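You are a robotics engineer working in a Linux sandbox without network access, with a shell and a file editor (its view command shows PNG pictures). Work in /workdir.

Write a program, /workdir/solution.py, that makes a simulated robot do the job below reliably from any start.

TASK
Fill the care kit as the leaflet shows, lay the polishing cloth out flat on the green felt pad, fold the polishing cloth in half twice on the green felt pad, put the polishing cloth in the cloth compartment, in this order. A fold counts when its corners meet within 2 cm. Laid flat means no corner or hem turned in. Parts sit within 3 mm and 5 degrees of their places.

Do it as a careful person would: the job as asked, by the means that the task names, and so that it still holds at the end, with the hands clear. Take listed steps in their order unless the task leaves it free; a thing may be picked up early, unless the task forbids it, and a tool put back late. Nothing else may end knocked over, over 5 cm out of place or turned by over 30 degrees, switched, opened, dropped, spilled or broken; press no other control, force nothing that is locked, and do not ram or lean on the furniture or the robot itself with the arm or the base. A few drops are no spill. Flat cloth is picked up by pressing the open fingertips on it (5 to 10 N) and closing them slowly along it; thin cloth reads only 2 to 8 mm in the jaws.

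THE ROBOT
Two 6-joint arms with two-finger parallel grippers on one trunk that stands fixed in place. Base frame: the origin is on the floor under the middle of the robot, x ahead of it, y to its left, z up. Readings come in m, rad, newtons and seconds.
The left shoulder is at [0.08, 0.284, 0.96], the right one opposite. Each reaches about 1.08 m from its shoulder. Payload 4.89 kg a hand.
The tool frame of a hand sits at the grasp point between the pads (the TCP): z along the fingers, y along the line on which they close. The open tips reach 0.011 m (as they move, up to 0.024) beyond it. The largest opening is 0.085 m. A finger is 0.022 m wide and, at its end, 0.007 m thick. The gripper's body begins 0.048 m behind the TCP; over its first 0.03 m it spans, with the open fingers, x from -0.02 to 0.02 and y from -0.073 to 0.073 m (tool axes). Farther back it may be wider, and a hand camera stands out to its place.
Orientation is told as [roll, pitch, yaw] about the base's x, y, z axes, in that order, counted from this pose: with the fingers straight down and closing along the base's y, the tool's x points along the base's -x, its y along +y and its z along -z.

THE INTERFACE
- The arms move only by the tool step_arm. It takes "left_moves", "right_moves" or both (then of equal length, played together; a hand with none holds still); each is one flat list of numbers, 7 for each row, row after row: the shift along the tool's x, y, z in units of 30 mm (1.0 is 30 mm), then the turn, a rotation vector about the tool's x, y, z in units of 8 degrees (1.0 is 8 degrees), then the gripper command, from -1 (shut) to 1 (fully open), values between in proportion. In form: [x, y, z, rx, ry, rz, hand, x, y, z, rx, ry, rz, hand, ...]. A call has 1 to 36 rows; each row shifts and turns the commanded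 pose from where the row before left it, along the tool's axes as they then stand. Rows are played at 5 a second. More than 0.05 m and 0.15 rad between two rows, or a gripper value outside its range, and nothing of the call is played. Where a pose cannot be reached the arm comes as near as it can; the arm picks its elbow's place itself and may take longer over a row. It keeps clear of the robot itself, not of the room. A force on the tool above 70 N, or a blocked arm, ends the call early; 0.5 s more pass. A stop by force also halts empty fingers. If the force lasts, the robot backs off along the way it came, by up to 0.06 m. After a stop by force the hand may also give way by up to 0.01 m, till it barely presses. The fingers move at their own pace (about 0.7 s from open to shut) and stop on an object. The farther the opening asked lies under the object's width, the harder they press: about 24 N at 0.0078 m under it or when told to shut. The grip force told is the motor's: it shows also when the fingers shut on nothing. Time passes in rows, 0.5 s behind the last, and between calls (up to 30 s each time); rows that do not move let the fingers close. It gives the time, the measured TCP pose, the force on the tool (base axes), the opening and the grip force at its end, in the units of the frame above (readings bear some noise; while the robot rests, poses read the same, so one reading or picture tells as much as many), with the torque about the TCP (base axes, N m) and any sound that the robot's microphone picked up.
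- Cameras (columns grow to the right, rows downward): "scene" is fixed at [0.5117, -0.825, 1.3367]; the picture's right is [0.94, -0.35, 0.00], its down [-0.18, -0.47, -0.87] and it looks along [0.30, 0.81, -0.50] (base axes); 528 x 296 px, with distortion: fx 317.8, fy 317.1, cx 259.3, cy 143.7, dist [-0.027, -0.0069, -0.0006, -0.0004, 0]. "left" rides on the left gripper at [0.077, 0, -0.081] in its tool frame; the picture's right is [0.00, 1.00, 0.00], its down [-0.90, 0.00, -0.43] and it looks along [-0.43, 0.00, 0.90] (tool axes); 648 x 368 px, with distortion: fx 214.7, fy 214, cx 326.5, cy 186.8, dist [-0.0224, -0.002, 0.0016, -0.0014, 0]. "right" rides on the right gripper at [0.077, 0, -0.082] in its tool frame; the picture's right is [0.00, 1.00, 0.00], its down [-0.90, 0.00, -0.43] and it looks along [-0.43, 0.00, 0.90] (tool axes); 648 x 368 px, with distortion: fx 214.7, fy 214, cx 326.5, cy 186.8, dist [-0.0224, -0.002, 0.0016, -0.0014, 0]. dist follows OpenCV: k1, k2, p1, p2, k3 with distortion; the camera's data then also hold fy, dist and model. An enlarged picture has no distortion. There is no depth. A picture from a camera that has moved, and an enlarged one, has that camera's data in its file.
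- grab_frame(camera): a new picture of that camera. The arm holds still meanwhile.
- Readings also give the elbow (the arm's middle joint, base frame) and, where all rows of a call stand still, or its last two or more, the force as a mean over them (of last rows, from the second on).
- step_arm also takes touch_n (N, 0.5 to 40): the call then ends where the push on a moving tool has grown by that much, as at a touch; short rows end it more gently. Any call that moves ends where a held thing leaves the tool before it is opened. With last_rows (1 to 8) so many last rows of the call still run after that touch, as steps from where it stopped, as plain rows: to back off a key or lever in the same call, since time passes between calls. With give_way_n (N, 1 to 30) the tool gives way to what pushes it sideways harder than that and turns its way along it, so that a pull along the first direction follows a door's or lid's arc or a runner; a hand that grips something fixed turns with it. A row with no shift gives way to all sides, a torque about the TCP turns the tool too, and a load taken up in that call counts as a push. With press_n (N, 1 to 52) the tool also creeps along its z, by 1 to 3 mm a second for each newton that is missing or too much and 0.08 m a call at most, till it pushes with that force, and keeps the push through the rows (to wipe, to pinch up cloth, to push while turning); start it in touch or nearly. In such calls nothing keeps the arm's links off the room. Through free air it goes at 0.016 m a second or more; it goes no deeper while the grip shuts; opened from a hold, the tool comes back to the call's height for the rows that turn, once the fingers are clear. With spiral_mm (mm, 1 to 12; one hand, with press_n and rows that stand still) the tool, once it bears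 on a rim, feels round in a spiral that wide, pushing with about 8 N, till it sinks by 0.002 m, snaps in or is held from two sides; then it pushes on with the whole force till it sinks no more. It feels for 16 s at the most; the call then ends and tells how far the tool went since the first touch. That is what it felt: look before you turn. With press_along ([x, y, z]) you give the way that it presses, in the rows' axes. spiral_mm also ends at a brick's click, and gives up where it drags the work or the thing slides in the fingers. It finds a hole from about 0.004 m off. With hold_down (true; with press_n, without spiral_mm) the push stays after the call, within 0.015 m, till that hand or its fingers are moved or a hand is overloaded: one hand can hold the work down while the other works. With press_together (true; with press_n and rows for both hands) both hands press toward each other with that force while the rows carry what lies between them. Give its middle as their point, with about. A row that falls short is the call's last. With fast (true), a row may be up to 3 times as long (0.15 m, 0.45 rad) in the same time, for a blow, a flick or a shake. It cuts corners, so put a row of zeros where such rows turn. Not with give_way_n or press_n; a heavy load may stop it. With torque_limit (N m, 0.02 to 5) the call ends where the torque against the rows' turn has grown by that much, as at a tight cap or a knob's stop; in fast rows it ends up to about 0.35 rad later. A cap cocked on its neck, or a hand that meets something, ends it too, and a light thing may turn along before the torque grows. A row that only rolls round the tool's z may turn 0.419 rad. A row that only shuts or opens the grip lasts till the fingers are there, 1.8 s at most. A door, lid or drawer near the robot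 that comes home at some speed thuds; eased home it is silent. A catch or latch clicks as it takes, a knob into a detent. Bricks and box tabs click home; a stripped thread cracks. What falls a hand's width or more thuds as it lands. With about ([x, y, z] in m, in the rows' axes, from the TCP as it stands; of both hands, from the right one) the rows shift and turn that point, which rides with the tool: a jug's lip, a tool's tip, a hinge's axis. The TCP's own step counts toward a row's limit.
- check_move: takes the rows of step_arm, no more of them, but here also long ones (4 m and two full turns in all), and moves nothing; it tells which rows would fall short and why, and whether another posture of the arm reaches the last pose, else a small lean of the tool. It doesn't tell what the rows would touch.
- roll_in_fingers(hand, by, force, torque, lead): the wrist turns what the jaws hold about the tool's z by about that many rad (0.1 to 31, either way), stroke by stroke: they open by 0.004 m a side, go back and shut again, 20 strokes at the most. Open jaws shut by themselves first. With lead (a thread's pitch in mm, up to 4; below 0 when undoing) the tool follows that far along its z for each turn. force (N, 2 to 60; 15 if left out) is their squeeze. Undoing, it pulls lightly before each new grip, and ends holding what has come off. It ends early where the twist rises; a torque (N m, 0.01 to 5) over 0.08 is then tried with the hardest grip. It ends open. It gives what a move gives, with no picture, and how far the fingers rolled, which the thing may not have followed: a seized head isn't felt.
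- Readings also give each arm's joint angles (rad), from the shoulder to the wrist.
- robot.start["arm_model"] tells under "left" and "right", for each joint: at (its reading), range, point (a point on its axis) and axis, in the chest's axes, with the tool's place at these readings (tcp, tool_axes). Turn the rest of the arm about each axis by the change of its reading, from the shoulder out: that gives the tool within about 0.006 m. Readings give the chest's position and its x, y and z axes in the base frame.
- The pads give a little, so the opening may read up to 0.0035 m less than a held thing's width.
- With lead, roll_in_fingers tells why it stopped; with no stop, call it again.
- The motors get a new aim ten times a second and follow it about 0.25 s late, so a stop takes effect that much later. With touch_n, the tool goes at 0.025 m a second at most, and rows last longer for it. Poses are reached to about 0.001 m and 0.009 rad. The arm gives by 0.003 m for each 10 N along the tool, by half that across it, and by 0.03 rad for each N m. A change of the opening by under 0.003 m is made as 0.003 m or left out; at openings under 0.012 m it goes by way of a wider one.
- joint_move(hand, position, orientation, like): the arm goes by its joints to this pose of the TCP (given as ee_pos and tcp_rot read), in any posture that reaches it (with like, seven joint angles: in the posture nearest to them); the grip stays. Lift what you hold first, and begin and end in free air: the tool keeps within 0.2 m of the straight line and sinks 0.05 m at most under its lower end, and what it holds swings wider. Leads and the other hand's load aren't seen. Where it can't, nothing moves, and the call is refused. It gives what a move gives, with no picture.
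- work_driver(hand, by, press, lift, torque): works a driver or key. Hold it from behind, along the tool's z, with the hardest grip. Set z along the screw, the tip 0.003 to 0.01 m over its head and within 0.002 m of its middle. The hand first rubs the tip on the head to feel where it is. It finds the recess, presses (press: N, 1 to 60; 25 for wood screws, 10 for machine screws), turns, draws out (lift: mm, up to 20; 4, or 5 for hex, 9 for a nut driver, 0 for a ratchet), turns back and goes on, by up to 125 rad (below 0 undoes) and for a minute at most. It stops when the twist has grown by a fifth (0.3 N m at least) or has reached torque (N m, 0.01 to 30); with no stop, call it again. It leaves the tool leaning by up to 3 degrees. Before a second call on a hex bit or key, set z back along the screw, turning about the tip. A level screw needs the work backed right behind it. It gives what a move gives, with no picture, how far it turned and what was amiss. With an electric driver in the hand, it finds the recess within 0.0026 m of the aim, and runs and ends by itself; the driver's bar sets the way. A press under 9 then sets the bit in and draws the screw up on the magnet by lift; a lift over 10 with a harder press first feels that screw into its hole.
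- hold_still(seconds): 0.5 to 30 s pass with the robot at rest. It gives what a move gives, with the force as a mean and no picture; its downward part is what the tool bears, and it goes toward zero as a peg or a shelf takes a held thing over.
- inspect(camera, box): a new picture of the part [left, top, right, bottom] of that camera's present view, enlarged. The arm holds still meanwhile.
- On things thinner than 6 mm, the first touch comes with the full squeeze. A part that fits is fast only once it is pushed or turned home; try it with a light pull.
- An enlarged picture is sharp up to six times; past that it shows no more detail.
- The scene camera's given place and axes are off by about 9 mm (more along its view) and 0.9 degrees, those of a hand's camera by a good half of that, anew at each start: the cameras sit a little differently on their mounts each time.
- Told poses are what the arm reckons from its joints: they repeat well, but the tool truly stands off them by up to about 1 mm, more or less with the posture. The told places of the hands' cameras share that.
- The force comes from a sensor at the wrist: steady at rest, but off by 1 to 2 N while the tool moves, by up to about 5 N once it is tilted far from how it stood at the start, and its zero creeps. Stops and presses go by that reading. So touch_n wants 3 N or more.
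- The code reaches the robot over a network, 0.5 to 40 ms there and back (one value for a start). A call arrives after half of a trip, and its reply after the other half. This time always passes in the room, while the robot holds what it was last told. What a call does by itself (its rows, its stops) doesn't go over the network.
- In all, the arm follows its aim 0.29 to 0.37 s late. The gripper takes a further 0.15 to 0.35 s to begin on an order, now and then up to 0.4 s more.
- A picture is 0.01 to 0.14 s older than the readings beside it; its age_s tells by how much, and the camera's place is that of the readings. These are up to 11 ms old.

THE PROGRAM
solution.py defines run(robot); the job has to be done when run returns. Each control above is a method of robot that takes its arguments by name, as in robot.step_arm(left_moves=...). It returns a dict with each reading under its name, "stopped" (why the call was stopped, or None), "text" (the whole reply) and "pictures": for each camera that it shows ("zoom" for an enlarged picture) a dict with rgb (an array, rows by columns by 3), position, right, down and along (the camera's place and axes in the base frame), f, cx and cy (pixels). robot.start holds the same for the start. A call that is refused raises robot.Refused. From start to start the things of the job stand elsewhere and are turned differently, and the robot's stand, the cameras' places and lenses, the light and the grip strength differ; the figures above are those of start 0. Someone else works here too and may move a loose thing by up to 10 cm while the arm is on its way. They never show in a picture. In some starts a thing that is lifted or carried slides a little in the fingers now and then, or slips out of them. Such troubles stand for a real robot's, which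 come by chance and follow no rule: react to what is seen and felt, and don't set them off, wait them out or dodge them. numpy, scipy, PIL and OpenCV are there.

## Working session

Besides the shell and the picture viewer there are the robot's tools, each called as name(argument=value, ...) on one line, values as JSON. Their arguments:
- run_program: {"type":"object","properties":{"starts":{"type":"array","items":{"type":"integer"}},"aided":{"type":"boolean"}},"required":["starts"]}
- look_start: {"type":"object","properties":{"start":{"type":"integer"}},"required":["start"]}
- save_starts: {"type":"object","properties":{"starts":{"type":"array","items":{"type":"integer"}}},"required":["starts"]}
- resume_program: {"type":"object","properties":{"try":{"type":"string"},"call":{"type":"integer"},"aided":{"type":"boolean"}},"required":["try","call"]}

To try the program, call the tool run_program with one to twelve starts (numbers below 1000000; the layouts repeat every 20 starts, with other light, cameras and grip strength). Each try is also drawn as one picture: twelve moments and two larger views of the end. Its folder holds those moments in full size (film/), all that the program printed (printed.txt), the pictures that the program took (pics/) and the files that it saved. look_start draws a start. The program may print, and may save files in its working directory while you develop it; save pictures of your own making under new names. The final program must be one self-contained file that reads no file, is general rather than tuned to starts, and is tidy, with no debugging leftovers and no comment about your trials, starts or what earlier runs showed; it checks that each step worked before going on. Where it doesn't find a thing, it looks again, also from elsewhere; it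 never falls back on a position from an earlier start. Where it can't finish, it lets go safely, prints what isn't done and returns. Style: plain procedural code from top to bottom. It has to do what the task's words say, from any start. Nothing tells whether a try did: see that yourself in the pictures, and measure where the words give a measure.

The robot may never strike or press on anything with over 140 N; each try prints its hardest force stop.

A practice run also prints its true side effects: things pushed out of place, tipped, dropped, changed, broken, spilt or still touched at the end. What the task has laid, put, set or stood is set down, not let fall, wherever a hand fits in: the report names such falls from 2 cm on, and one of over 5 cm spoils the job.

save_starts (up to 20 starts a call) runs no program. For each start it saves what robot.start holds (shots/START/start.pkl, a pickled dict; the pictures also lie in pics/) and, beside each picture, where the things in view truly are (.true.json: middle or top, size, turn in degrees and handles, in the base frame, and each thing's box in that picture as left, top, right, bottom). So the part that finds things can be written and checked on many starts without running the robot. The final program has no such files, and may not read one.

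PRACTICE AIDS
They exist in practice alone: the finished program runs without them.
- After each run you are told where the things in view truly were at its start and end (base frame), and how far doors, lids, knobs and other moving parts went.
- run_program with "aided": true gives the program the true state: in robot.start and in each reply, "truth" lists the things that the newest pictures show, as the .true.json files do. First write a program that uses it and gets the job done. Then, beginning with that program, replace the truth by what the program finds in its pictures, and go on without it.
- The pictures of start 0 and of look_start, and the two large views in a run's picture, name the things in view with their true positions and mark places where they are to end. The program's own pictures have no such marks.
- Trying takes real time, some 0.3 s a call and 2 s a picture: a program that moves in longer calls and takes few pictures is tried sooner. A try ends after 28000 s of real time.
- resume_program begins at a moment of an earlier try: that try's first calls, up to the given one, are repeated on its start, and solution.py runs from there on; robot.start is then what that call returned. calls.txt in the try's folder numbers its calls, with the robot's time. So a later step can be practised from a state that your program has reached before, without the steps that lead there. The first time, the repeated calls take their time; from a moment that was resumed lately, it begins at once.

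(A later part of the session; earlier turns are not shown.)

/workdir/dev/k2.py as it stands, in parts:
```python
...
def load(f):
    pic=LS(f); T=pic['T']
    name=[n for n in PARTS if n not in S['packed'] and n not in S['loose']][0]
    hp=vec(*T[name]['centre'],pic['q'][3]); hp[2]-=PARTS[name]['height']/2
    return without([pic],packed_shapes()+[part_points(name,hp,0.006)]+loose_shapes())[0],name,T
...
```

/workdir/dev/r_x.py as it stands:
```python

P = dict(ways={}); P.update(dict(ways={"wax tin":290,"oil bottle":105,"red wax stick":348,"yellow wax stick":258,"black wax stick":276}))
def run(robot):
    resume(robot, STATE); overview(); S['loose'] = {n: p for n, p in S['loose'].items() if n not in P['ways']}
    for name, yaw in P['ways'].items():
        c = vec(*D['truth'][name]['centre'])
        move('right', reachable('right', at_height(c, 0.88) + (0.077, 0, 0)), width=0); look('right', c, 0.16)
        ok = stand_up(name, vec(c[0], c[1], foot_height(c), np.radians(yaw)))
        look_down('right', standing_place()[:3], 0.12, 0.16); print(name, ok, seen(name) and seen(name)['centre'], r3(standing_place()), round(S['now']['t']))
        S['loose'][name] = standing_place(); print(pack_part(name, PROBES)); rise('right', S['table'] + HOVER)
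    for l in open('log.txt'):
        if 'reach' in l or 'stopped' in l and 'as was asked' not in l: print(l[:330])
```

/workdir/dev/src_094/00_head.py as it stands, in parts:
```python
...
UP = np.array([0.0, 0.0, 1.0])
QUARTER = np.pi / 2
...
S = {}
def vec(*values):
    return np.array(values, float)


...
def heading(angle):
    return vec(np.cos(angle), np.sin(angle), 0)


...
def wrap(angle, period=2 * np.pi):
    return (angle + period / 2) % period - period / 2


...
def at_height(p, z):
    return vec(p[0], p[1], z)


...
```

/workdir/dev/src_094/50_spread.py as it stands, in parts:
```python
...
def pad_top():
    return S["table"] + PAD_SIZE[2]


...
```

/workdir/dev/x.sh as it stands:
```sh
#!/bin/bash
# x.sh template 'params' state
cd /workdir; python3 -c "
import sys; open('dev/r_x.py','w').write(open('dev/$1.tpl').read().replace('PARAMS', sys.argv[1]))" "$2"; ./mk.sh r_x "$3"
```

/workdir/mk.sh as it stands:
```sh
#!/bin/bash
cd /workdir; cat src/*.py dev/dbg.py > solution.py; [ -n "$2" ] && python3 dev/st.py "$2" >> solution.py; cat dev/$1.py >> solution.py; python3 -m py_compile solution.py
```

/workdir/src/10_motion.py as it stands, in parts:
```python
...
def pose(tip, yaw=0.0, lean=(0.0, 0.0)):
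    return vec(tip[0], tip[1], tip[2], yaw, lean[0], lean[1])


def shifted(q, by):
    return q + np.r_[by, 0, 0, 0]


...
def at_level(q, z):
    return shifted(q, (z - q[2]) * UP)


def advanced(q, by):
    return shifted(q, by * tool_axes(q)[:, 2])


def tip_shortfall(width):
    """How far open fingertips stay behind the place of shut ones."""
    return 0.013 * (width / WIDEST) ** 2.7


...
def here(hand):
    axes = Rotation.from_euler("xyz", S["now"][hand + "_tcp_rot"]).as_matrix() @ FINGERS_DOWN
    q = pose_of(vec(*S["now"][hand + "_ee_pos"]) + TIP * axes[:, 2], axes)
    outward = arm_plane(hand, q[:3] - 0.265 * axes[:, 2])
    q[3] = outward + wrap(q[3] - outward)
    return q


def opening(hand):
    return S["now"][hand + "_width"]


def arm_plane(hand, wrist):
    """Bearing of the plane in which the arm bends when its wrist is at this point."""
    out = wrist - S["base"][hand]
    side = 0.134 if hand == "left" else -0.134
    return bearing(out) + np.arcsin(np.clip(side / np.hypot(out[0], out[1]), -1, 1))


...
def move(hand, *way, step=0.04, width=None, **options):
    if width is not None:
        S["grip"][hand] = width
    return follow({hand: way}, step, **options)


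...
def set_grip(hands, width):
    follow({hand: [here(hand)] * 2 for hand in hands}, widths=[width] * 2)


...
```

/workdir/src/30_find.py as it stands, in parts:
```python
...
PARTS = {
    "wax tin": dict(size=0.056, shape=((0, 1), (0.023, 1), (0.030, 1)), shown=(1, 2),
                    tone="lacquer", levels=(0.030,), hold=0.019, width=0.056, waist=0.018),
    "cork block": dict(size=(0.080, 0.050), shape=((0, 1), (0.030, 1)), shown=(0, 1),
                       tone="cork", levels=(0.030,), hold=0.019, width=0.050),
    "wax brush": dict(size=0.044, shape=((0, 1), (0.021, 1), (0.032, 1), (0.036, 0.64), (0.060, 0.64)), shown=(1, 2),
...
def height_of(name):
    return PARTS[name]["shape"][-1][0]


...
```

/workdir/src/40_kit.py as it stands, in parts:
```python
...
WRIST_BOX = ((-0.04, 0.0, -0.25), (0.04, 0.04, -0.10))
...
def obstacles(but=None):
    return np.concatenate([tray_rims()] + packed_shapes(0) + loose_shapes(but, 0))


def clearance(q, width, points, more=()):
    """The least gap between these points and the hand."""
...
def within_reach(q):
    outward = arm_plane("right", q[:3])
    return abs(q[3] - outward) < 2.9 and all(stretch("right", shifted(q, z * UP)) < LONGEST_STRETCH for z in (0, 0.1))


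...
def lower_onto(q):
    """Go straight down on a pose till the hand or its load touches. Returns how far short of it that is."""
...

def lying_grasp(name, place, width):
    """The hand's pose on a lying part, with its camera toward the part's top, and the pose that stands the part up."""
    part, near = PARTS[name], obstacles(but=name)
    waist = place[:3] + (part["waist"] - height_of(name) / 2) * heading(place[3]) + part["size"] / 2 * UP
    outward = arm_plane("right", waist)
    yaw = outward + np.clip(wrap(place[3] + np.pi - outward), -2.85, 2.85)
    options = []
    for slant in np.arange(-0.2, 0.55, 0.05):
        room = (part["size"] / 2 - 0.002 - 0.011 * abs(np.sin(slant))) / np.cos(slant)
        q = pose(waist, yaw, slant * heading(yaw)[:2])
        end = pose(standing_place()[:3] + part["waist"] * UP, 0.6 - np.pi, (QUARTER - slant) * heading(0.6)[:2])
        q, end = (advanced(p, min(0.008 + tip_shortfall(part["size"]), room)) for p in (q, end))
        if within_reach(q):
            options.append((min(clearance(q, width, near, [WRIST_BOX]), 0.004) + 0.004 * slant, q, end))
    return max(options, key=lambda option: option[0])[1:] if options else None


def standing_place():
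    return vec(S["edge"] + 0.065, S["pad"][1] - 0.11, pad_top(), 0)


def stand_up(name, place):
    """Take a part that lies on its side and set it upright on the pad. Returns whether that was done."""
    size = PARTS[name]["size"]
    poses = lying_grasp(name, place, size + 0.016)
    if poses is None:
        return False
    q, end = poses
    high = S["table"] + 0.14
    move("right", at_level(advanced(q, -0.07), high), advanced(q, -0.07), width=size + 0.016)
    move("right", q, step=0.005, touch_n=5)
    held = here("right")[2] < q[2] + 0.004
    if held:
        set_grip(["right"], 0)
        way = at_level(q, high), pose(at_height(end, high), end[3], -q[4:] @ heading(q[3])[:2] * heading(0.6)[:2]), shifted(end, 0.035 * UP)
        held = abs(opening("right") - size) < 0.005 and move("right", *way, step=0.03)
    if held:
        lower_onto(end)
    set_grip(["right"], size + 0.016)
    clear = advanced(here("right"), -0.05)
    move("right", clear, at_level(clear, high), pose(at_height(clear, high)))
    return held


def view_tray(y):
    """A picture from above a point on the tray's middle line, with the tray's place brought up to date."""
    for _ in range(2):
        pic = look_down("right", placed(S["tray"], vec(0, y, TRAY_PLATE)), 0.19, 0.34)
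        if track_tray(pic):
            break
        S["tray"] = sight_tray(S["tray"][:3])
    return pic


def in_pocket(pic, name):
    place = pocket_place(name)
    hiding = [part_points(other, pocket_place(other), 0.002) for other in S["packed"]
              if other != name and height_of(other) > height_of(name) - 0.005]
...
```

resume_program(try="100_start142", call=48, aided=true)

```text
start 142: the program ran to its end; ended at 253 s after 74 calls; force stops 0; side effects: kit dark on the floor; picture: runs/101_start142/film.png
truly, at the start (base frame, m): cork block middle [0.752, -0.131, 0.755], turned -90.0 degrees; wax tin middle [0.757, -0.05, 0.756], turned -58.0 degrees; wax brush middle [0.75, -0.31, 0.77], turned 153.0 degrees; oil bottle middle [0.671, -0.068, 0.786], turned -131.0 degrees; yellow wax stick middle [0.691, -0.425, 0.771], turned 44.0 degrees; red wax stick middle [0.731, -0.386, 0.771], turned -48.0 degrees; black wax stick middle [0.677, -0.156, 0.771], turned 173.0 degrees; polishing cloth middle [0.911, 0.526, 0.759], its own corners [[0.82, 0.546, 0.746], [0.835, 0.468, 0.756], [0.999, 0.542, 0.741], [0.944, 0.636, 0.741]], 26% lying open; green felt pad top [0.845, 0.165, 0.743], turned -90.0 degrees; cloth compartment top [0.912, -0.15, 0.746], turned -90.0 degrees; care kit tray middle [0.912, -0.22, 0.757], turned -90.0 degrees
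truly, at the end (base frame, m): cork block middle [0.752, -0.131, 0.755], turned -90.0 degrees; wax tin middle [0.754, 0.015, 0.759], turned 65.0 degrees; wax brush middle [0.721, -0.32, 0.77], turned 153.0 degrees; oil bottle middle [0.709, 0.043, 0.76], turned 138.0 degrees; yellow wax stick middle [0.782, -0.077, 0.749], turned -51.0 degrees; red wax stick middle [0.523, -0.006, 0.009], turned -114.0 degrees; black wax stick middle [0.664, 0.071, 0.751], turned 53.0 degrees; polishing cloth middle [0.911, 0.526, 0.759], its own corners [[0.82, 0.546, 0.746], [0.835, 0.468, 0.756], [0.999, 0.542, 0.741], [0.944, 0.636, 0.741]], 26% lying open; green felt pad top [0.845, 0.165, 0.743], turned -90.0 degrees; cloth compartment top [0.913, -0.151, 0.746], turned -90.0 degrees; care kit tray middle [0.913, -0.221, 0.757], turned -90.0 degrees
wax tin False [0.754, 0.015, 0.759] [0.7085, 0.0534, 0.7412, 0.0] 122
False
oil bottle False [0.707, 0.041, 0.76] [0.7085, 0.0534, 0.7412, 0.0] 146
False
red wax stick True [0.523, -0.006, 0.009] [0.7085, 0.0534, 0.7412, 0.0] 186
False
yellow wax stick False [0.782, -0.077, 0.749] [0.7085, 0.0534, 0.7412, 0.0] 216
False
black wax stick True [0.664, 0.071, 0.751] [0.7085, 0.0534, 0.7412, 0.0] 252
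False
#12 t=116.8 stand_up r q=[0.7278, 0.0461, 0.8776, -1.2457, -0.3414, -0.057] F=[-1.3, -1.0, -0.7] w=0.0552  ['right hand out of reach, approached as far as the arm can: row 32 (row 32: joint 3 at its end (1 is at the shoulder); short by 0.002 m and 0.122 rad)']

#14 t=118.9 stand_up r q=[0.7284, 0.0454, 0.8816, -1.2478, -0.3386, -0.0553] F=[-1.6, -0.6, 0.1] w=0.0719  ['right hand out of reach, approached as far as the arm can: row 1 (row 1: joint 3 at its end (1 is at the shoulder); short by 0.022 m and 0.0 rad)']

#24 t=139.0 stand_up r q=[0.7012, 0.0367, 0.8774, -2.2596, -0.282, -0.3248] F=[-2.7, -2.3, -0.3] w=0.0332  ['right hand out of reach, approached as far as the arm can: row 16 (row 16: joint 3 at its end (1 is at the shoulder); short by 0.01 m and 0.105 rad)']

#26 t=141.4 stand_up r q=[0.7005, 0.0374, 0.8807, -2.2592, -0.2779, -0.323] F=[-2.7, -2.0, 0.8] w=0.0505  ['right hand out of reach, approached as far as the arm can: row 1 (row 1: joint 3 at its end (1 is at the shoulder); short by 0.023 m and 0.0 rad)']

#38 t=174.3 stand_up/lower_onto r q=[0.7092, 0.0547, 0.8083, -2.5027, 1.1238, 0.7792] F=[2.2, 1.4, 7.4] w=0.0177  ['right hand out of reach, approached as far as the arm can: row 1 (row 1: joint 6 at its end (1 is at the shoulder); short by 0.004 m and 0.07 rad)']

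#53 t=208.8 stand_up r q=[0.7062, 0.0188, 0.8787, -2.2736, -0.3722, -0.2265] F=[-2.0, -1.5, 0.4] w=0.0177  ['right hand out of reach, approached as far as the arm can: row 2 (row 2: joint 3 at its end (1 is at the shoulder); short by 0.007 m and 0.052 rad)']

#55 t=211.0 stand_up r q=[0.7058, 0.0185, 0.8816, -2.2736, -0.3717, -0.2243] F=[-2.0, -1.0, -0.3] w=0.0344  ['right hand out of reach, approached as far as the arm can: row 1 (row 1: joint 3 at its end (1 is at the shoulder); short by 0.023 m and 0.0 rad)']

#67 t=240.7 stand_up/lower_onto r q=[0.7121, 0.0547, 0.8058, -2.5114, 1.0898, 0.7414] F=[3.2, 1.5, 4.5] w=0.0177  ['right hand out of reach, approached as far as the arm can: row 1 (row 1: joint 6 at its end (1 is at the shoulder); short by 0.002 m and 0.052 rad)']
```

```bash
cd /workdir; python3 -c "
import pickle; s=pickle.load(open('shots/0/start.pkl','rb')); m=s['arm_model']['right']; print(m['range'], m['at'], m['axis'])"; grep "stand_up" runs/101_start142/log.txt | sed -n '14,24p' | cut -c1-150
```

```text
[[-2.96706, 2.96706], [-1.65806, 1.95477], [0.0, 0.0], [0.03491, 2.86234], [-1.15192, 4.76475], [-2.96706, 2.96706], [-3.05433, 3.05433]] [0.23038, 0.12706, 0.0, 1.823, 1.94936, 1.5708, 0.23038] [[0.0, 0.0, 1.0], [-0.2283, 0.9736, 0.0], [0.0, 0.0, 0.0], [-0.2283, 0.9736, 0.0], [0.2283, -0.9736, 0.0], [-0.9736, -0.2283, 0.0006], [-0.0006, -0.0001, -1.0]]
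#34 t=159.5 stand_up r q=[0.7704, -0.3964, 0.7426, 2.6978, -0.1789, 0.0872] F=[-0.1, 0.4, -0.1] w=0.0341  
#35 t=161.1 stand_up/set_grip r q=[0.7704, -0.3965, 0.7426, 2.6889, -0.1785, 0.0879] F=[-0.3, 0.2, 0.3] w=0.018  
#36 t=168.9 stand_up r q=[0.7225, -0.0365, 0.8768, -1.4661, -0.1678, -0.0762] F=[-1.2, -1.2, -1.1] w=0.0177  
#37 t=173.5 stand_up r q=[0.7091, 0.0545, 0.8084, -2.5033, 1.1247, 0.7781] F=[1.9, 0.7, 7.9] w=0.0177  
#38 t=174.3 stand_up/lower_onto r q=[0.7092, 0.0547, 0.8083, -2.5027, 1.1238, 0.7792] F=[2.2, 1.4, 7.4] w=0.0177  ['right hand out of reach, approache
#40 t=176.1 stand_up/lower_onto r q=[0.7122, 0.0552, 0.8084, -2.5019, 1.1248, 0.7798] F=[3.2, 1.5, 1.3] w=0.0177 stopped in row 2 (right hand): the fo
#41 t=177.5 stand_up/set_grip r q=[0.7122, 0.0552, 0.8084, -2.5019, 1.1248, 0.7798] F=[3.4, 1.7, 1.2] w=0.0344  
#42 t=184.4 stand_up r q=[0.6717, 0.0265, 0.8782, 0.002, 0.0, 0.0] F=[-0.1, -0.2, -0.1] w=0.0344  ['heard: thud']
#49 t=195.1 stand_up r q=[0.6752, -0.4972, 0.8081, 1.365, 0.1016, 0.4865] F=[1.3, 1.8, 0.1] w=0.0341  
#50 t=198.7 stand_up r q=[0.6823, -0.4642, 0.7452, 1.3545, 0.1044, 0.4839] F=[1.7, 1.6, 0.1] w=0.0341  
#51 t=200.1 stand_up/set_grip r q=[0.6823, -0.4643, 0.7454, 1.3545, 0.1044, 0.4839] F=[1.7, 2.2, 0.6] w=0.0177  
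```

```bash
cd /workdir; python3 - <<'E'
s=open('src/40_kit.py').read()
a=s.index('def lying_grasp'); b=s.index('def view_tray')
s=s[:a]+'''def standing_place():
    """Where a fallen part is stood up: on the pad, so near the table's edge that a level hand has room."""
    return vec(S["edge"] + 0.06, S["pad"][1] - 0.11, pad_top(), 0)


def lying_grasp(name, place, width):
    """The hand's pose on a lying part, slanted toward the part's foot, and the pose in which the part stands."""
    part, near = PARTS[name], obstacles(but=name)
    waist = place[:3] + (part["waist"] - height_of(name) / 2) * heading(place[3]) + part["size"] / 2 * UP
    outward = arm_plane("right", waist)
    yaw = outward + np.clip(wrap(place[3] - outward), -2.85, 2.85)
    options = []
    for slant in np.arange(-0.1, 0.55, 0.05):
        deepest = (part["size"] / 2 - 0.002 - 0.011 * abs(np.sin(slant))) / np.cos(slant)
        past_axis = min(0.008 + tip_shortfall(part["size"]), deepest)
        q = advanced(pose(waist, yaw, -slant * heading(yaw)[:2]), past_axis)
        upright = advanced(pose(standing_place()[:3] + part["waist"] * UP, 0, (QUARTER - slant, 0)), past_axis)
        if within_reach(q):
            options.append((min(clearance(q, width, near, [WRIST_BOX]), 0.004) + 0.004 * slant, q, upright))
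    return max(options, key=lambda option: option[0])[1:] if options else None


def stand_up(name, place):
    """Take a part that lies on its side and set it upright. Returns whether that was done."""
    size, high = PARTS[name]["size"], S["table"] + 0.14
    poses = lying_grasp(name, place, size + 0.016)
    if poses is None:
        return False
    q, upright = poses
    move("right", at_level(advanced(q, -0.06), high - 0.02), advanced(q, -0.06), width=size + 0.016)
    move("right", q, step=0.005, touch_n=5)
    if here("right")[2] < q[2] + 0.004:
        set_grip(["right"], 0)
    held = abs(opening("right") - size) < 0.005 and \\
        move("right", at_level(q, high), pose(at_height(upright, high)), shifted(upright, 0.035 * UP), step=0.03)
    if held:
        lower_onto(upright)
    set_grip(["right"], size + 0.016)
    clear = advanced(here("right"), -0.05)
    move("right", clear, at_level(clear, high), pose(at_height(clear, high)))
    return held


'''+s[b:]
open('src/40_kit.py','w').write(s)
E
dev/x.sh x17 'dict(ways={"oil bottle":105,"wax tin":290,"red wax stick":348,"yellow wax stick":258,"black wax stick":276})' 100_start142/lying.state
```

```text
(no output)
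```

resume_program(try="100_start142", call=48, aided=true)

```text
start 142: the program ran to its end; ended at 339 s after 126 calls; force stops 0; side effects: none; picture: runs/102_start142/film.png
truly, at the start (base frame, m): cork block middle [0.752, -0.131, 0.755], turned -90.0 degrees; wax tin middle [0.757, -0.05, 0.756], turned -58.0 degrees; wax brush middle [0.75, -0.31, 0.77], turned 153.0 degrees; oil bottle middle [0.671, -0.068, 0.786], turned -131.0 degrees; yellow wax stick middle [0.691, -0.425, 0.771], turned 44.0 degrees; red wax stick middle [0.731, -0.386, 0.771], turned -48.0 degrees; black wax stick middle [0.677, -0.156, 0.771], turned 173.0 degrees; polishing cloth middle [0.911, 0.526, 0.759], its own corners [[0.82, 0.546, 0.746], [0.835, 0.468, 0.756], [0.999, 0.542, 0.741], [0.944, 0.636, 0.741]], 26% lying open; green felt pad top [0.845, 0.165, 0.743], turned -90.0 degrees; cloth compartment top [0.912, -0.15, 0.746], turned -90.0 degrees; care kit tray middle [0.912, -0.22, 0.757], turned -90.0 degrees
truly, at the end (base frame, m): cork block middle [0.752, -0.131, 0.755], turned -90.0 degrees; wax tin middle [0.97, -0.292, 0.762], turned -60.0 degrees; wax brush middle [0.721, -0.32, 0.77], turned 153.0 degrees; oil bottle middle [0.913, -0.356, 0.792], turned 124.0 degrees; yellow wax stick middle [0.835, -0.334, 0.777], turned 144.0 degrees; red wax stick middle [0.834, -0.372, 0.777], turned -36.0 degrees; black wax stick middle [0.868, -0.353, 0.777], turned -99.0 degrees; polishing cloth middle [0.911, 0.526, 0.759], its own corners [[0.82, 0.546, 0.746], [0.835, 0.468, 0.756], [0.999, 0.542, 0.741], [0.944, 0.636, 0.741]], 26% lying open; green felt pad top [0.845, 0.165, 0.743], turned -90.0 degrees; cloth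 compartment top [0.913, -0.151, 0.746], turned -91.0 degrees; care kit tray middle [0.912, -0.221, 0.757], turned -91.0 degrees; leaflet middle [1.19, -0.171, 0.873], turned -100.0 degrees
oil bottle True [0.704, 0.053, 0.789] [0.7035, 0.0534, 0.7412, 0.0] 127
True
wax tin True [0.704, 0.053, 0.759] [0.7035, 0.0534, 0.7412, 0.0] 176
True
red wax stick True [0.704, 0.053, 0.774] [0.7035, 0.0534, 0.7412, 0.0] 222
True
yellow wax stick True [0.704, 0.053, 0.774] [0.7035, 0.0534, 0.7412, 0.0] 272
True
black wax stick True [0.704, 0.052, 0.774] [0.7035, 0.0534, 0.7412, 0.0] 317
True
```

```bash
cd /workdir; wc -l src/*.py; cat mk.sh; cat src/00_head.py src/10_motion.py src/20_vision.py
```

```text
   47 src/00_head.py
  160 src/10_motion.py
  279 src/20_vision.py
  264 src/30_find.py
  106 src/35_survey.py
  307 src/40_kit.py
  222 src/50_spread.py
  332 src/60_fold.py
   34 src/70_run.py
 1751 total
#!/bin/bash
cd /workdir; cat src/*.py dev/dbg.py > solution.py; [ -n "$2" ] && python3 dev/st.py "$2" >> solution.py; cat dev/$1.py >> solution.py; python3 -m py_compile solution.py
"""Fill the care kit, lay the polishing cloth flat, fold it twice and put it in its compartment."""
import cv2
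import numpy as np
from scipy import ndimage
from scipy.spatial import ConvexHull
from scipy.spatial.transform import Rotation

HANDS = ("left", "right")
UP = np.array([0.0, 0.0, 1.0])
QUARTER = np.pi / 2

# What the robot knows at the moment: last readings, grip commands, camera corrections, things found.
S = {}


def vec(*values):
    return np.array(values, float)


def unit(v):
    return v / (np.linalg.norm(v) + 1e-12)


def heading(angle):
    return vec(np.cos(angle), np.sin(angle), 0)


def bearing(v):
    return float(np.arctan2(v[1], v[0]))


def wrap(angle, period=2 * np.pi):
    return (angle + period / 2) % period - period / 2


def turn(angle):
    return Rotation.from_rotvec([0, 0, angle]).as_matrix()


def at_height(p, z):
    return vec(p[0], p[1], z)


def apart(a, b):
    return float(np.hypot(a[0] - b[0], a[1] - b[1]))


# ---------------------------------------------------------------- moving the arms
#
# A pose is [x, y, z, yaw, lean x, lean y]: the place of the shut fingertips, the turn of the hand
# about its fingers, and the way in which the fingers are tipped from straight down (rad).

FINGERS_DOWN = np.diag([-1.0, 1.0, -1.0])
TIP = 0.023
WIDEST = 0.085
LONGEST_STRETCH = 0.80


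def pose(tip, yaw=0.0, lean=(0.0, 0.0)):
    return vec(tip[0], tip[1], tip[2], yaw, lean[0], lean[1])


def shifted(q, by):
    return q + np.r_[by, 0, 0, 0]


def tool_axes(q):
    return Rotation.from_rotvec([q[5], -q[4], 0]).as_matrix() @ turn(q[3]) @ FINGERS_DOWN


def at_level(q, z):
    return shifted(q, (z - q[2]) * UP)


def advanced(q, by):
    return shifted(q, by * tool_axes(q)[:, 2])


def tip_shortfall(width):
    """How far open fingertips stay behind the place of shut ones."""
    return 0.013 * (width / WIDEST) ** 2.7


def finger_boxes(width):
    """One finger and its half of the gripper's body, as boxes in the tool's axes, from the shut tip."""
    end, half = -tip_shortfall(width), width / 2
    return [((-0.011, half, end - 0.012), (0.011, half + 0.008, end)),
            ((-0.011, half, end - 0.039), (0.011, half + 0.013, end - 0.012)),
            ((-0.014, half, end - 0.057), (0.014, half + 0.027, end - 0.036)),
            ((-0.020, 0.4 * half + 0.003, -0.087), (0.020, 0.5 * half + 0.053, end - 0.058)),
            ((-0.020, 0.0, -0.100), (0.020, 0.047, -0.071))]


def pose_of(tip, axes):
    lean = unit(axes[:2, 2]) * np.arccos(np.clip(-axes[2, 2], -1, 1))
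    return pose(tip, bearing((tool_axes(pose(tip, 0, lean)) @ FINGERS_DOWN).T @ -axes[:, 0]), lean)


def here(hand):
    axes = Rotation.from_euler("xyz", S["now"][hand + "_tcp_rot"]).as_matrix() @ FINGERS_DOWN
    q = pose_of(vec(*S["now"][hand + "_ee_pos"]) + TIP * axes[:, 2], axes)
    outward = arm_plane(hand, q[:3] - 0.265 * axes[:, 2])
    q[3] = outward + wrap(q[3] - outward)
    return q


def opening(hand):
    return S["now"][hand + "_width"]


def arm_plane(hand, wrist):
    """Bearing of the plane in which the arm bends when its wrist is at this point."""
    out = wrist - S["base"][hand]
    side = 0.134 if hand == "left" else -0.134
    return bearing(out) + np.arcsin(np.clip(side / np.hypot(out[0], out[1]), -1, 1))


def stretch(hand, q):
    """Distance that upper arm and forearm have to span for a pose."""
    along = tool_axes(q)[:, 2]
    wrist = q[:3] - 0.265 * along
    across = heading(arm_plane(hand, wrist) + QUARTER)
    span = wrist - 0.1 * unit(np.cross(along, across)) - S["base"][hand]
    return np.linalg.norm(span - across * (span @ across))


def reachable(hand, tip, yaw=0.0, lean=(0.0, 0.0)):
    """The pose, with the fingers tipped outward no more than the arm's reach demands."""
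    outward = unit((tip - S["base"][hand])[:2])
    for extra in np.arange(0, 1.0, 0.02):
        q = pose(tip, yaw, np.add(lean, extra * outward))
        if stretch(hand, q) < LONGEST_STRETCH:
            break
    return q


def rows_between(a, b, count, width):
    rows = []
    points = [a + (b - a) * k / count for k in range(count + 1)]
    for p, q in zip(points, points[1:]):
        was, will = tool_axes(p), tool_axes(q)
        shift = was.T @ (q[:3] - TIP * will[:, 2] - p[:3] + TIP * was[:, 2])
        spin = Rotation.from_matrix(was.T @ will).as_rotvec()
        grip = np.clip(2 * width / WIDEST - 1, -1, 1)
        rows.append([float(v) for v in (*shift / 0.03, *spin / np.radians(8), grip)])
    return rows


def follow(ways, step=0.04, widths=None, **options):
    """Play poses for one hand or, in step, for both. Returns whether the last ones were reached."""
    rows = {hand: [] for hand in ways}
    last = {hand: here(hand) for hand in ways}
    for k in range(len(next(iter(ways.values())))):
        count = 1
        for hand, way in ways.items():
            change = way[k] - last[hand]
            turning = abs(change[3]) + np.linalg.norm(change[4:])
            count = max(count, np.ceil(np.linalg.norm(change[:3]) / step), np.ceil(turning / 0.14))
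        for hand, way in ways.items():
            if widths is not None:
                S["grip"][hand] = widths[k]
            rows[hand] += rows_between(last[hand], way[k], int(count), S["grip"][hand])
            last[hand] = way[k]
    for first in range(0, len(next(iter(rows.values()))), 36):
        moves = {hand + "_moves": sum(rows[hand][first:first + 36], []) for hand in ways}
        S["now"] = S["robot"].step_arm(**moves, **options)
        if S["now"]["stopped"] or "reach" in S["now"]["text"] or "would meet" in S["now"]["text"]:
            break
    return not S["now"]["stopped"] and all(
        np.linalg.norm(here(hand)[:3] - last[hand][:3]) < 0.012 for hand in ways)


def move(hand, *way, step=0.04, width=None, **options):
    if width is not None:
        S["grip"][hand] = width
    return follow({hand: way}, step, **options)


def settle(hand, q):
    """Take out what the arm still lags behind a pose."""
    if np.linalg.norm(here(hand)[:3] - q[:3]) > 0.0014:
        move(hand, q)


def set_grip(hands, width):
    follow({hand: [here(hand)] * 2 for hand in hands}, widths=[width] * 2)


def touched():
    return "as was asked" in (S["now"]["stopped"] or "")


def begin(robot):
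    start = robot.start
    chest = vec(*start["chest position"])
    S.clear()
    S.update(robot=robot, now=start, grey={}, mount={}, grip={}, base={}, camera={})
    for hand in HANDS:
        S["mount"][hand] = np.zeros(6)
        S["grip"][hand] = opening(hand)
        S["base"][hand] = chest + start["arm_model"][hand]["point"][0]
        q, pic = here(hand), start["pictures"][hand]
        view = np.column_stack([pic["right"], pic["down"], pic["along"]])
        lens = {key: pic[key] for key in ("f", "fy", "cx", "cy", "dist") if key in pic}
        S["camera"][hand] = (tool_axes(q).T @ (pic["position"] - q[:3]), tool_axes(q).T @ view, lens, pic["rgb"].shape)


# ---------------------------------------------------------------- pictures and geometry

# How far a hand camera may sit off its told place (m) and axes (rad).
MOUNT_SPREAD = vec(0.003, 0.003, 0.008, 0.006, 0.006, 0.006)

# Colours as ranges of log(red / green), log(green / blue) and log(brightness), against the table's grey.
TONES = {
    "felt": ((-2.0, -0.13), (-0.1, 0.6), (-1.0, 2.0)),
    "pine": ((-0.04, 0.22), (0.10, 0.50), (0.45, 3.0)),
    "beech": ((0.06, 0.32), (0.17, 0.48), (0.55, 3.0)),
    "cork": ((0.17, 0.42), (0.27, 0.48), (0.45, 3.0)),
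    "lacquer": ((-0.10, 0.185), (0.35, 3.0), (0.3, 3.0)),
    "yellow": ((-0.10, 0.30), (0.43, 3.0), (0.15, 3.0)),
    "brown": ((0.28, 1.00), (0.33, 2.0), (-0.3, 0.80)),
    "red": ((0.50, 2.00), (-0.02, 0.40), (-0.2, 2.0)),
    "black": ((-0.20, 0.25), (-0.20, 0.28), (-4.0, -0.55)),
    "black on pine": ((-0.30, 0.25), (-0.40, 0.12), (-4.0, 0.45)),
    "cloth": ((0.02, 0.45), (0.28, 3.0), (-0.9, 3.0)),
    "cloth on pine": ((-0.05, 0.45), (0.48, 3.0), (-0.9, 3.0)),
    "table": ((-0.10, 0.12), (-0.10, 0.12), (-0.9, 0.45)),
}


def aimed(pic, mount):
    """The picture with its camera's place and axes corrected by a mount error."""
    axes = np.column_stack([pic["right"], pic["down"], pic["along"]])
    focal = vec(pic["f"], pic.get("fy", pic["f"]))
    return dict(pic, eye=pic["position"] + axes @ mount[:3], focal=focal,
                axes=axes @ Rotation.from_rotvec(mount[3:]).as_matrix())


def distorted(pic, xy):
    k1, k2, p1, p2, k3 = pic.get("dist", (0, 0, 0, 0, 0))
    x, y = xy[..., 0], xy[..., 1]
    r2 = np.minimum(x * x + y * y, 4.0)
    k = 1 + r2 * (k1 + r2 * (k2 + r2 * k3))
    return np.stack([x * k + 2 * p1 * x * y + p2 * (r2 + 2 * x * x),
                     y * k + 2 * p2 * x * y + p1 * (r2 + 2 * y * y)], -1)


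def project(pic, points):
    local = (points - pic["eye"]) @ pic["axes"]
    xy = local[..., :2] / np.maximum(local[..., 2:], 1e-3)
    return distorted(pic, xy) * pic["focal"] + (pic["cx"], pic["cy"])


def rays(pic, pixels):
    seen = (np.asarray(pixels, float) - (pic["cx"], pic["cy"])) / pic["focal"]
    xy = seen
    for _ in range(6):
        xy = xy + seen - distorted(pic, xy)
    return np.concatenate([xy, np.ones_like(xy[..., :1])], -1) @ pic["axes"].T


def on_level(pic, pixels, z):
    """Where the lines of sight through these pixels meet the height z."""
    ray = rays(pic, pixels)
    return pic["eye"] + ray * ((z - pic["eye"][2]) / np.minimum(ray[..., 2], -1e-3))[..., None]


def sample(pic, image, points):
    pixels = project(pic, points).astype(np.float32)
    flat = pixels.reshape(-1, pixels.shape[-2], 2)
    values = cv2.remap(image, flat[..., 0], flat[..., 1], cv2.INTER_LINEAR)
    return values.reshape(pixels.shape[:-1] + image.shape[2:])


def grid(centre, half, z, cell):
    """Points of a level square; rows run along x and columns along y."""
    steps = np.arange(-round(half / cell), round(half / cell) + 1) * cell
    x, y = np.meshgrid(centre[0] + steps, centre[1] + steps, indexing="ij")
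    return np.stack([x, y, np.full_like(x, z)], -1)


def box_corners(low, high):
    return np.array([(x, y, z) for x in (low[0], high[0]) for y in (low[1], high[1]) for z in (low[2], high[2])])


def blot(pic, mask, points):
    pixels = np.clip(project(pic, points), -5000, 5000)
    cv2.fillConvexPoly(mask, cv2.convexHull(np.round(pixels).astype(np.int32)), 0)


def table_grey(pixels):
    """The table's colour as a camera shows it. A warm or cool cast leaves green midway between red and blue."""
    red, green, blue = np.log(pixels).T
    grey = np.median(pixels[np.abs(green - (red + blue) / 2) < 0.08], 0)
    for _ in range(2):
        shares = pixels / grey
        plain = (np.ptp(shares, axis=1) < 0.3 * shares.mean(1)) & (shares[:, 1] < 1.12 * shares[:, 0])
        grey = np.median(pixels[plain], 0)
    return grey


def prepared(pic, hand, q, width):
    """A hand camera's picture, with its colours balanced and a mask of what the fingers leave free."""
    pic = aimed(pic, S["mount"][hand])
    free = np.ones(pic["rgb"].shape[:2], np.float32)
    for low, high in finger_boxes(width):
        for side in (1, -1):
            corners = box_corners(np.subtract(low, 0.003), np.add(high, 0.003)) * (1, side, 1)
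            blot(pic, free, q[:3] + corners @ tool_axes(q).T)
    colour = cv2.GaussianBlur(pic["rgb"].astype(np.float32), (0, 0), 0.7) + 4
    light = colour.mean(-1)
    dim = (free > 0) & (light > 30) & (light < 140)
    if hand not in S["grey"]:
        S["grey"][hand] = table_grey(colour[dim])
    relative = np.log(colour / S["grey"][hand])
    tones = np.dstack([relative[..., 0] - relative[..., 1], relative[..., 1] - relative[..., 2], relative.max(-1)])
    plain = dim & (np.abs(tones[..., :2]).max(-1) < 0.08)
    level = np.median(tones[..., 2][plain]) if plain.mean() > 0.03 else 0.0
    tones[..., 2] -= level
    burnt_out = colour[..., :2] > 250
    tones[..., :2] = np.where(burnt_out, np.maximum(tones[..., :2], (0.08, 0.14)), tones[..., :2])
    lost_red = (burnt_out[..., :1] & ~burnt_out[..., 1:]) * np.float32((0.15, 0, 0))
    balanced = np.exp(relative - level).astype(np.float32)
    return dict(pic, free=free, tones=tones.astype(np.float32), lost_red=lost_red, balanced=balanced, hand=hand)


def likeness(pic, tone):
    """For each pixel, from 0 to 1, how well it has this colour."""
    low, high = np.transpose(TONES[tone])
    inside = np.minimum(pic["tones"] + pic["lost_red"] - low, high - pic["tones"]) / (0.06, 0.08, 0.2)
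    return np.clip(inside.min(-1) + 0.5, 0, 1).astype(np.float32)


def mix(pic, red, green, blue):
    return pic["balanced"] @ np.float32((red, green, blue))


def look(hand, at=None, size=None):
    """A picture from a hand; with a point and a size (m), an enlarged one of that place."""
    if at is None:
        pic = S["robot"].grab_frame(camera=hand)["pictures"][hand]
    else:
        q = here(hand)
        axes = tool_axes(q)
        eye, view, lens, (rows, columns, _) = S["camera"][hand]
        camera = dict(lens, position=q[:3] + axes @ eye)
        camera.update(zip(("right", "down", "along"), (axes @ view).T))
        camera = aimed(camera, S["mount"][hand])
        rim = project(camera, at + size / 2 * np.array([heading(a) for a in np.arange(8) * np.pi / 4]))
        low = np.clip(rim.min(0), 0, (columns - 60, rows - 40))
        high = np.clip(rim.max(0), low + (60, 40), (columns, rows))
        pic = S["robot"].inspect(camera=hand, box=[int(v) for v in (*low, *high)])["pictures"]["zoom"]
    return prepared(pic, hand, here(hand), opening(hand))


def plan_view(pics, tone, centre, half, heights, cell, unseen=0.0, strict=False):
    """Map of where a colour stands at these heights; if strict, in every picture that sees the place."""
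    least, total, count = 1.0, 0.0, 0
    for pic in pics:
        image = np.dstack([likeness(pic, tone) * pic["free"], pic["free"]])
        layer = np.mean([sample(pic, image, grid(centre, half, z, cell)) for z in heights], 0)
        seen = layer[..., 1] > 0.45
        share = layer[..., 0] / np.maximum(layer[..., 1], 0.85)
        least, total, count = np.minimum(least, np.where(seen, share, 1)), total + seen * share, count + seen
    mean = total / np.maximum(count, 1)
    return np.where(count > 0, (least + mean) / 2 * (count / len(pics)) ** 0.6 if strict else mean, unseen)


def best_match(plan, centre, cell, size, yaws, border, allowed=None):
    """Where a disc (size: diameter) or rectangle (size: two sides) stands out best on a map."""
    reach = int((np.linalg.norm(size) / 2 + border) / cell) + 2
    local = grid((0, 0), reach * cell, 0, cell)
    best = (-1.0, None, 0.0)
    for yaw in yaws:
        if np.size(size) == 1:
            beyond = np.linalg.norm(local, axis=-1) - size / 2
        else:
            beyond = (np.abs(local @ turn(yaw))[..., :2] - np.divide(size, 2)).max(-1)
        inside, ring = beyond < 0, (beyond > 0) & (beyond < border)
        kernel = (inside / inside.sum() - ring / ring.sum()).astype(np.float32)
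        score = cv2.filter2D(plan.astype(np.float32), -1, kernel, borderType=cv2.BORDER_CONSTANT)
        if allowed is not None:
            score[~allowed] = -1
        index = np.unravel_index(score.argmax(), score.shape)
        if score[index] > best[0]:
            best = (float(score[index]), centre[:2] + (vec(*index) - plan.shape[0] // 2) * cell, yaw)
    return best


def snap(pic, image, points, normals, reach):
    """Along each normal, the offset at which the image falls most steeply, and by how much."""
    offsets = np.linspace(-reach, reach, 41)
    lines = points[:, None] + offsets[None, :, None] * normals[:, None]
    profile = sample(pic, image, lines)
    pixel = np.linalg.norm(points - pic["eye"], axis=1).mean() / pic["focal"][0]
    slope = -ndimage.gaussian_filter1d(profile, max(1.0, 0.7 * pixel / (reach / 20)), order=1, mode="nearest")
    best = np.clip(slope.argmax(1), 1, 39)
    index = np.arange(len(points))
    before, peak, after = slope[index, best - 1], slope[index, best], slope[index, best + 1]
    fine = np.clip(0.5 * (before - after) / np.minimum(before - 2 * peak + after, -1e-9), -1, 1)
    span = int(np.clip(2.5 * pixel / (reach / 20), 4, 15))
    fall = profile[index, np.maximum(best - span, 0)] - profile[index, np.minimum(best + span, 40)]
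    usable = (sample(pic, pic["free"], lines).min(1) > 0.99) & (best > 1) & (best < 39)
    return offsets[best] + fine * reach / 20, np.where(usable, fall, 0.0)


def rectangle_edges(centre, size, z, spacing=0.008, margin=0.004):
    """Points along a level rectangle, with their outward normals."""
    points, normals = [], []
    for k in range(4):
        out, along = heading(k * QUARTER), heading((k + 1) * QUARTER)
        half = size[(k + 1) % 2] / 2 - margin
        for t in np.linspace(-half, half, int(2 * half / spacing) + 2):
            points.append(at_height(centre, z) + out * size[k % 2] / 2 + along * t)
            normals.append(out)
    return np.array(points), np.array(normals)


def circle_edges(centre, diameter, z, count=24):
    normals = np.array([heading(a) for a in np.arange(count) * 2 * np.pi / count])
    return at_height(centre, z) + normals * diameter / 2, normals


def placed(place, points):
    """Points of a thing that stands at place = [x, y, z, yaw], in the base frame."""
    return place[:3] + points @ turn(place[3]).T


def block_outline(pic, place, size, spacing=0.008):
    """The edges of a block that stand out against the table: its top's far ones and its foot's near ones."""
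    points, normals = rectangle_edges((0, 0), size, size[2], spacing)
    facing = ((pic["eye"] - placed(place, points)) * (normals @ turn(place[3]).T)).sum(1) > 0
    points[facing, 2] = 0
    return points, normals


def fit_edges(pics, place, model, reaches, free=(0, 1, 3), calibrate=False):
    """Move a thing's model till its edges lie on those in the pictures.

    model(pic, place) lists (image, points, normals, least fall) in the thing's own frame. With
    calibrate, the camera's mount error is fitted as well. Returns the place and the share of
    the edge points that were met.
    """
    place, free, hand = np.array(place, float), list(free), pics[0]["hand"]
    mount, met = S["mount"][hand], 0.0
    for reach in reaches:
        found, asked = [], 0
        for pic in pics:
            pic = aimed(pic, mount)
            for image, points, normals, least in model(pic, place):
                world, outward = placed(place, points), normals @ turn(place[3]).T
                offset, fall = snap(pic, image, world, outward, reach)
                good = fall > least
                asked += (sample(pic, pic["free"], world[None])[0] > 0.99).sum()
                pixels = project(pic, world + offset[:, None] * outward)
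                found.append((pic, points[good], normals[good], pixels[good]))
        if sum(len(f[1]) for f in found) < 8:
            return place, 0.0

        def misfit(x):
            trial = place.copy()
            trial[free] = x[:len(free)]
            out = []
            for pic, points, normals, pixels in found:
                world = placed(trial, points)
                seen = on_level(aimed(pic, x[len(free):] if calibrate else mount), pixels, world[:, 2])
                out.append(((seen - world) * (normals @ turn(trial[3]).T)).sum(1))
            return np.concatenate(out)

        x = np.r_[place[free], mount] if calibrate else place[free]
        prior = np.r_[np.zeros(len(free)), 0.0015 / MOUNT_SPREAD][:len(x)]
        error = misfit(x)
        slopes = np.column_stack([(misfit(x + 1e-4 * e) - error) / 1e-4 for e in np.eye(len(x))])
        change = np.zeros(len(x))
        for scale in np.geomspace(reach, max(reach / 8, 0.0005), 8):
            weight = 1 / (1 + ((error + slopes @ change) / scale) ** 2) ** 2
            normal = slopes.T @ (slopes * weight[:, None]) + np.diag(prior ** 2 + 1e-6)
            change = -np.linalg.solve(normal, slopes.T @ (weight * error) + prior ** 2 * x)
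        x = x + change
        place[free] = x[:len(free)]
        mount = x[len(free):] if calibrate else mount
        met = (np.abs(misfit(x)) < 0.0012).sum() / max(asked, 1)
    S["mount"][hand] = mount
    return place, met
```

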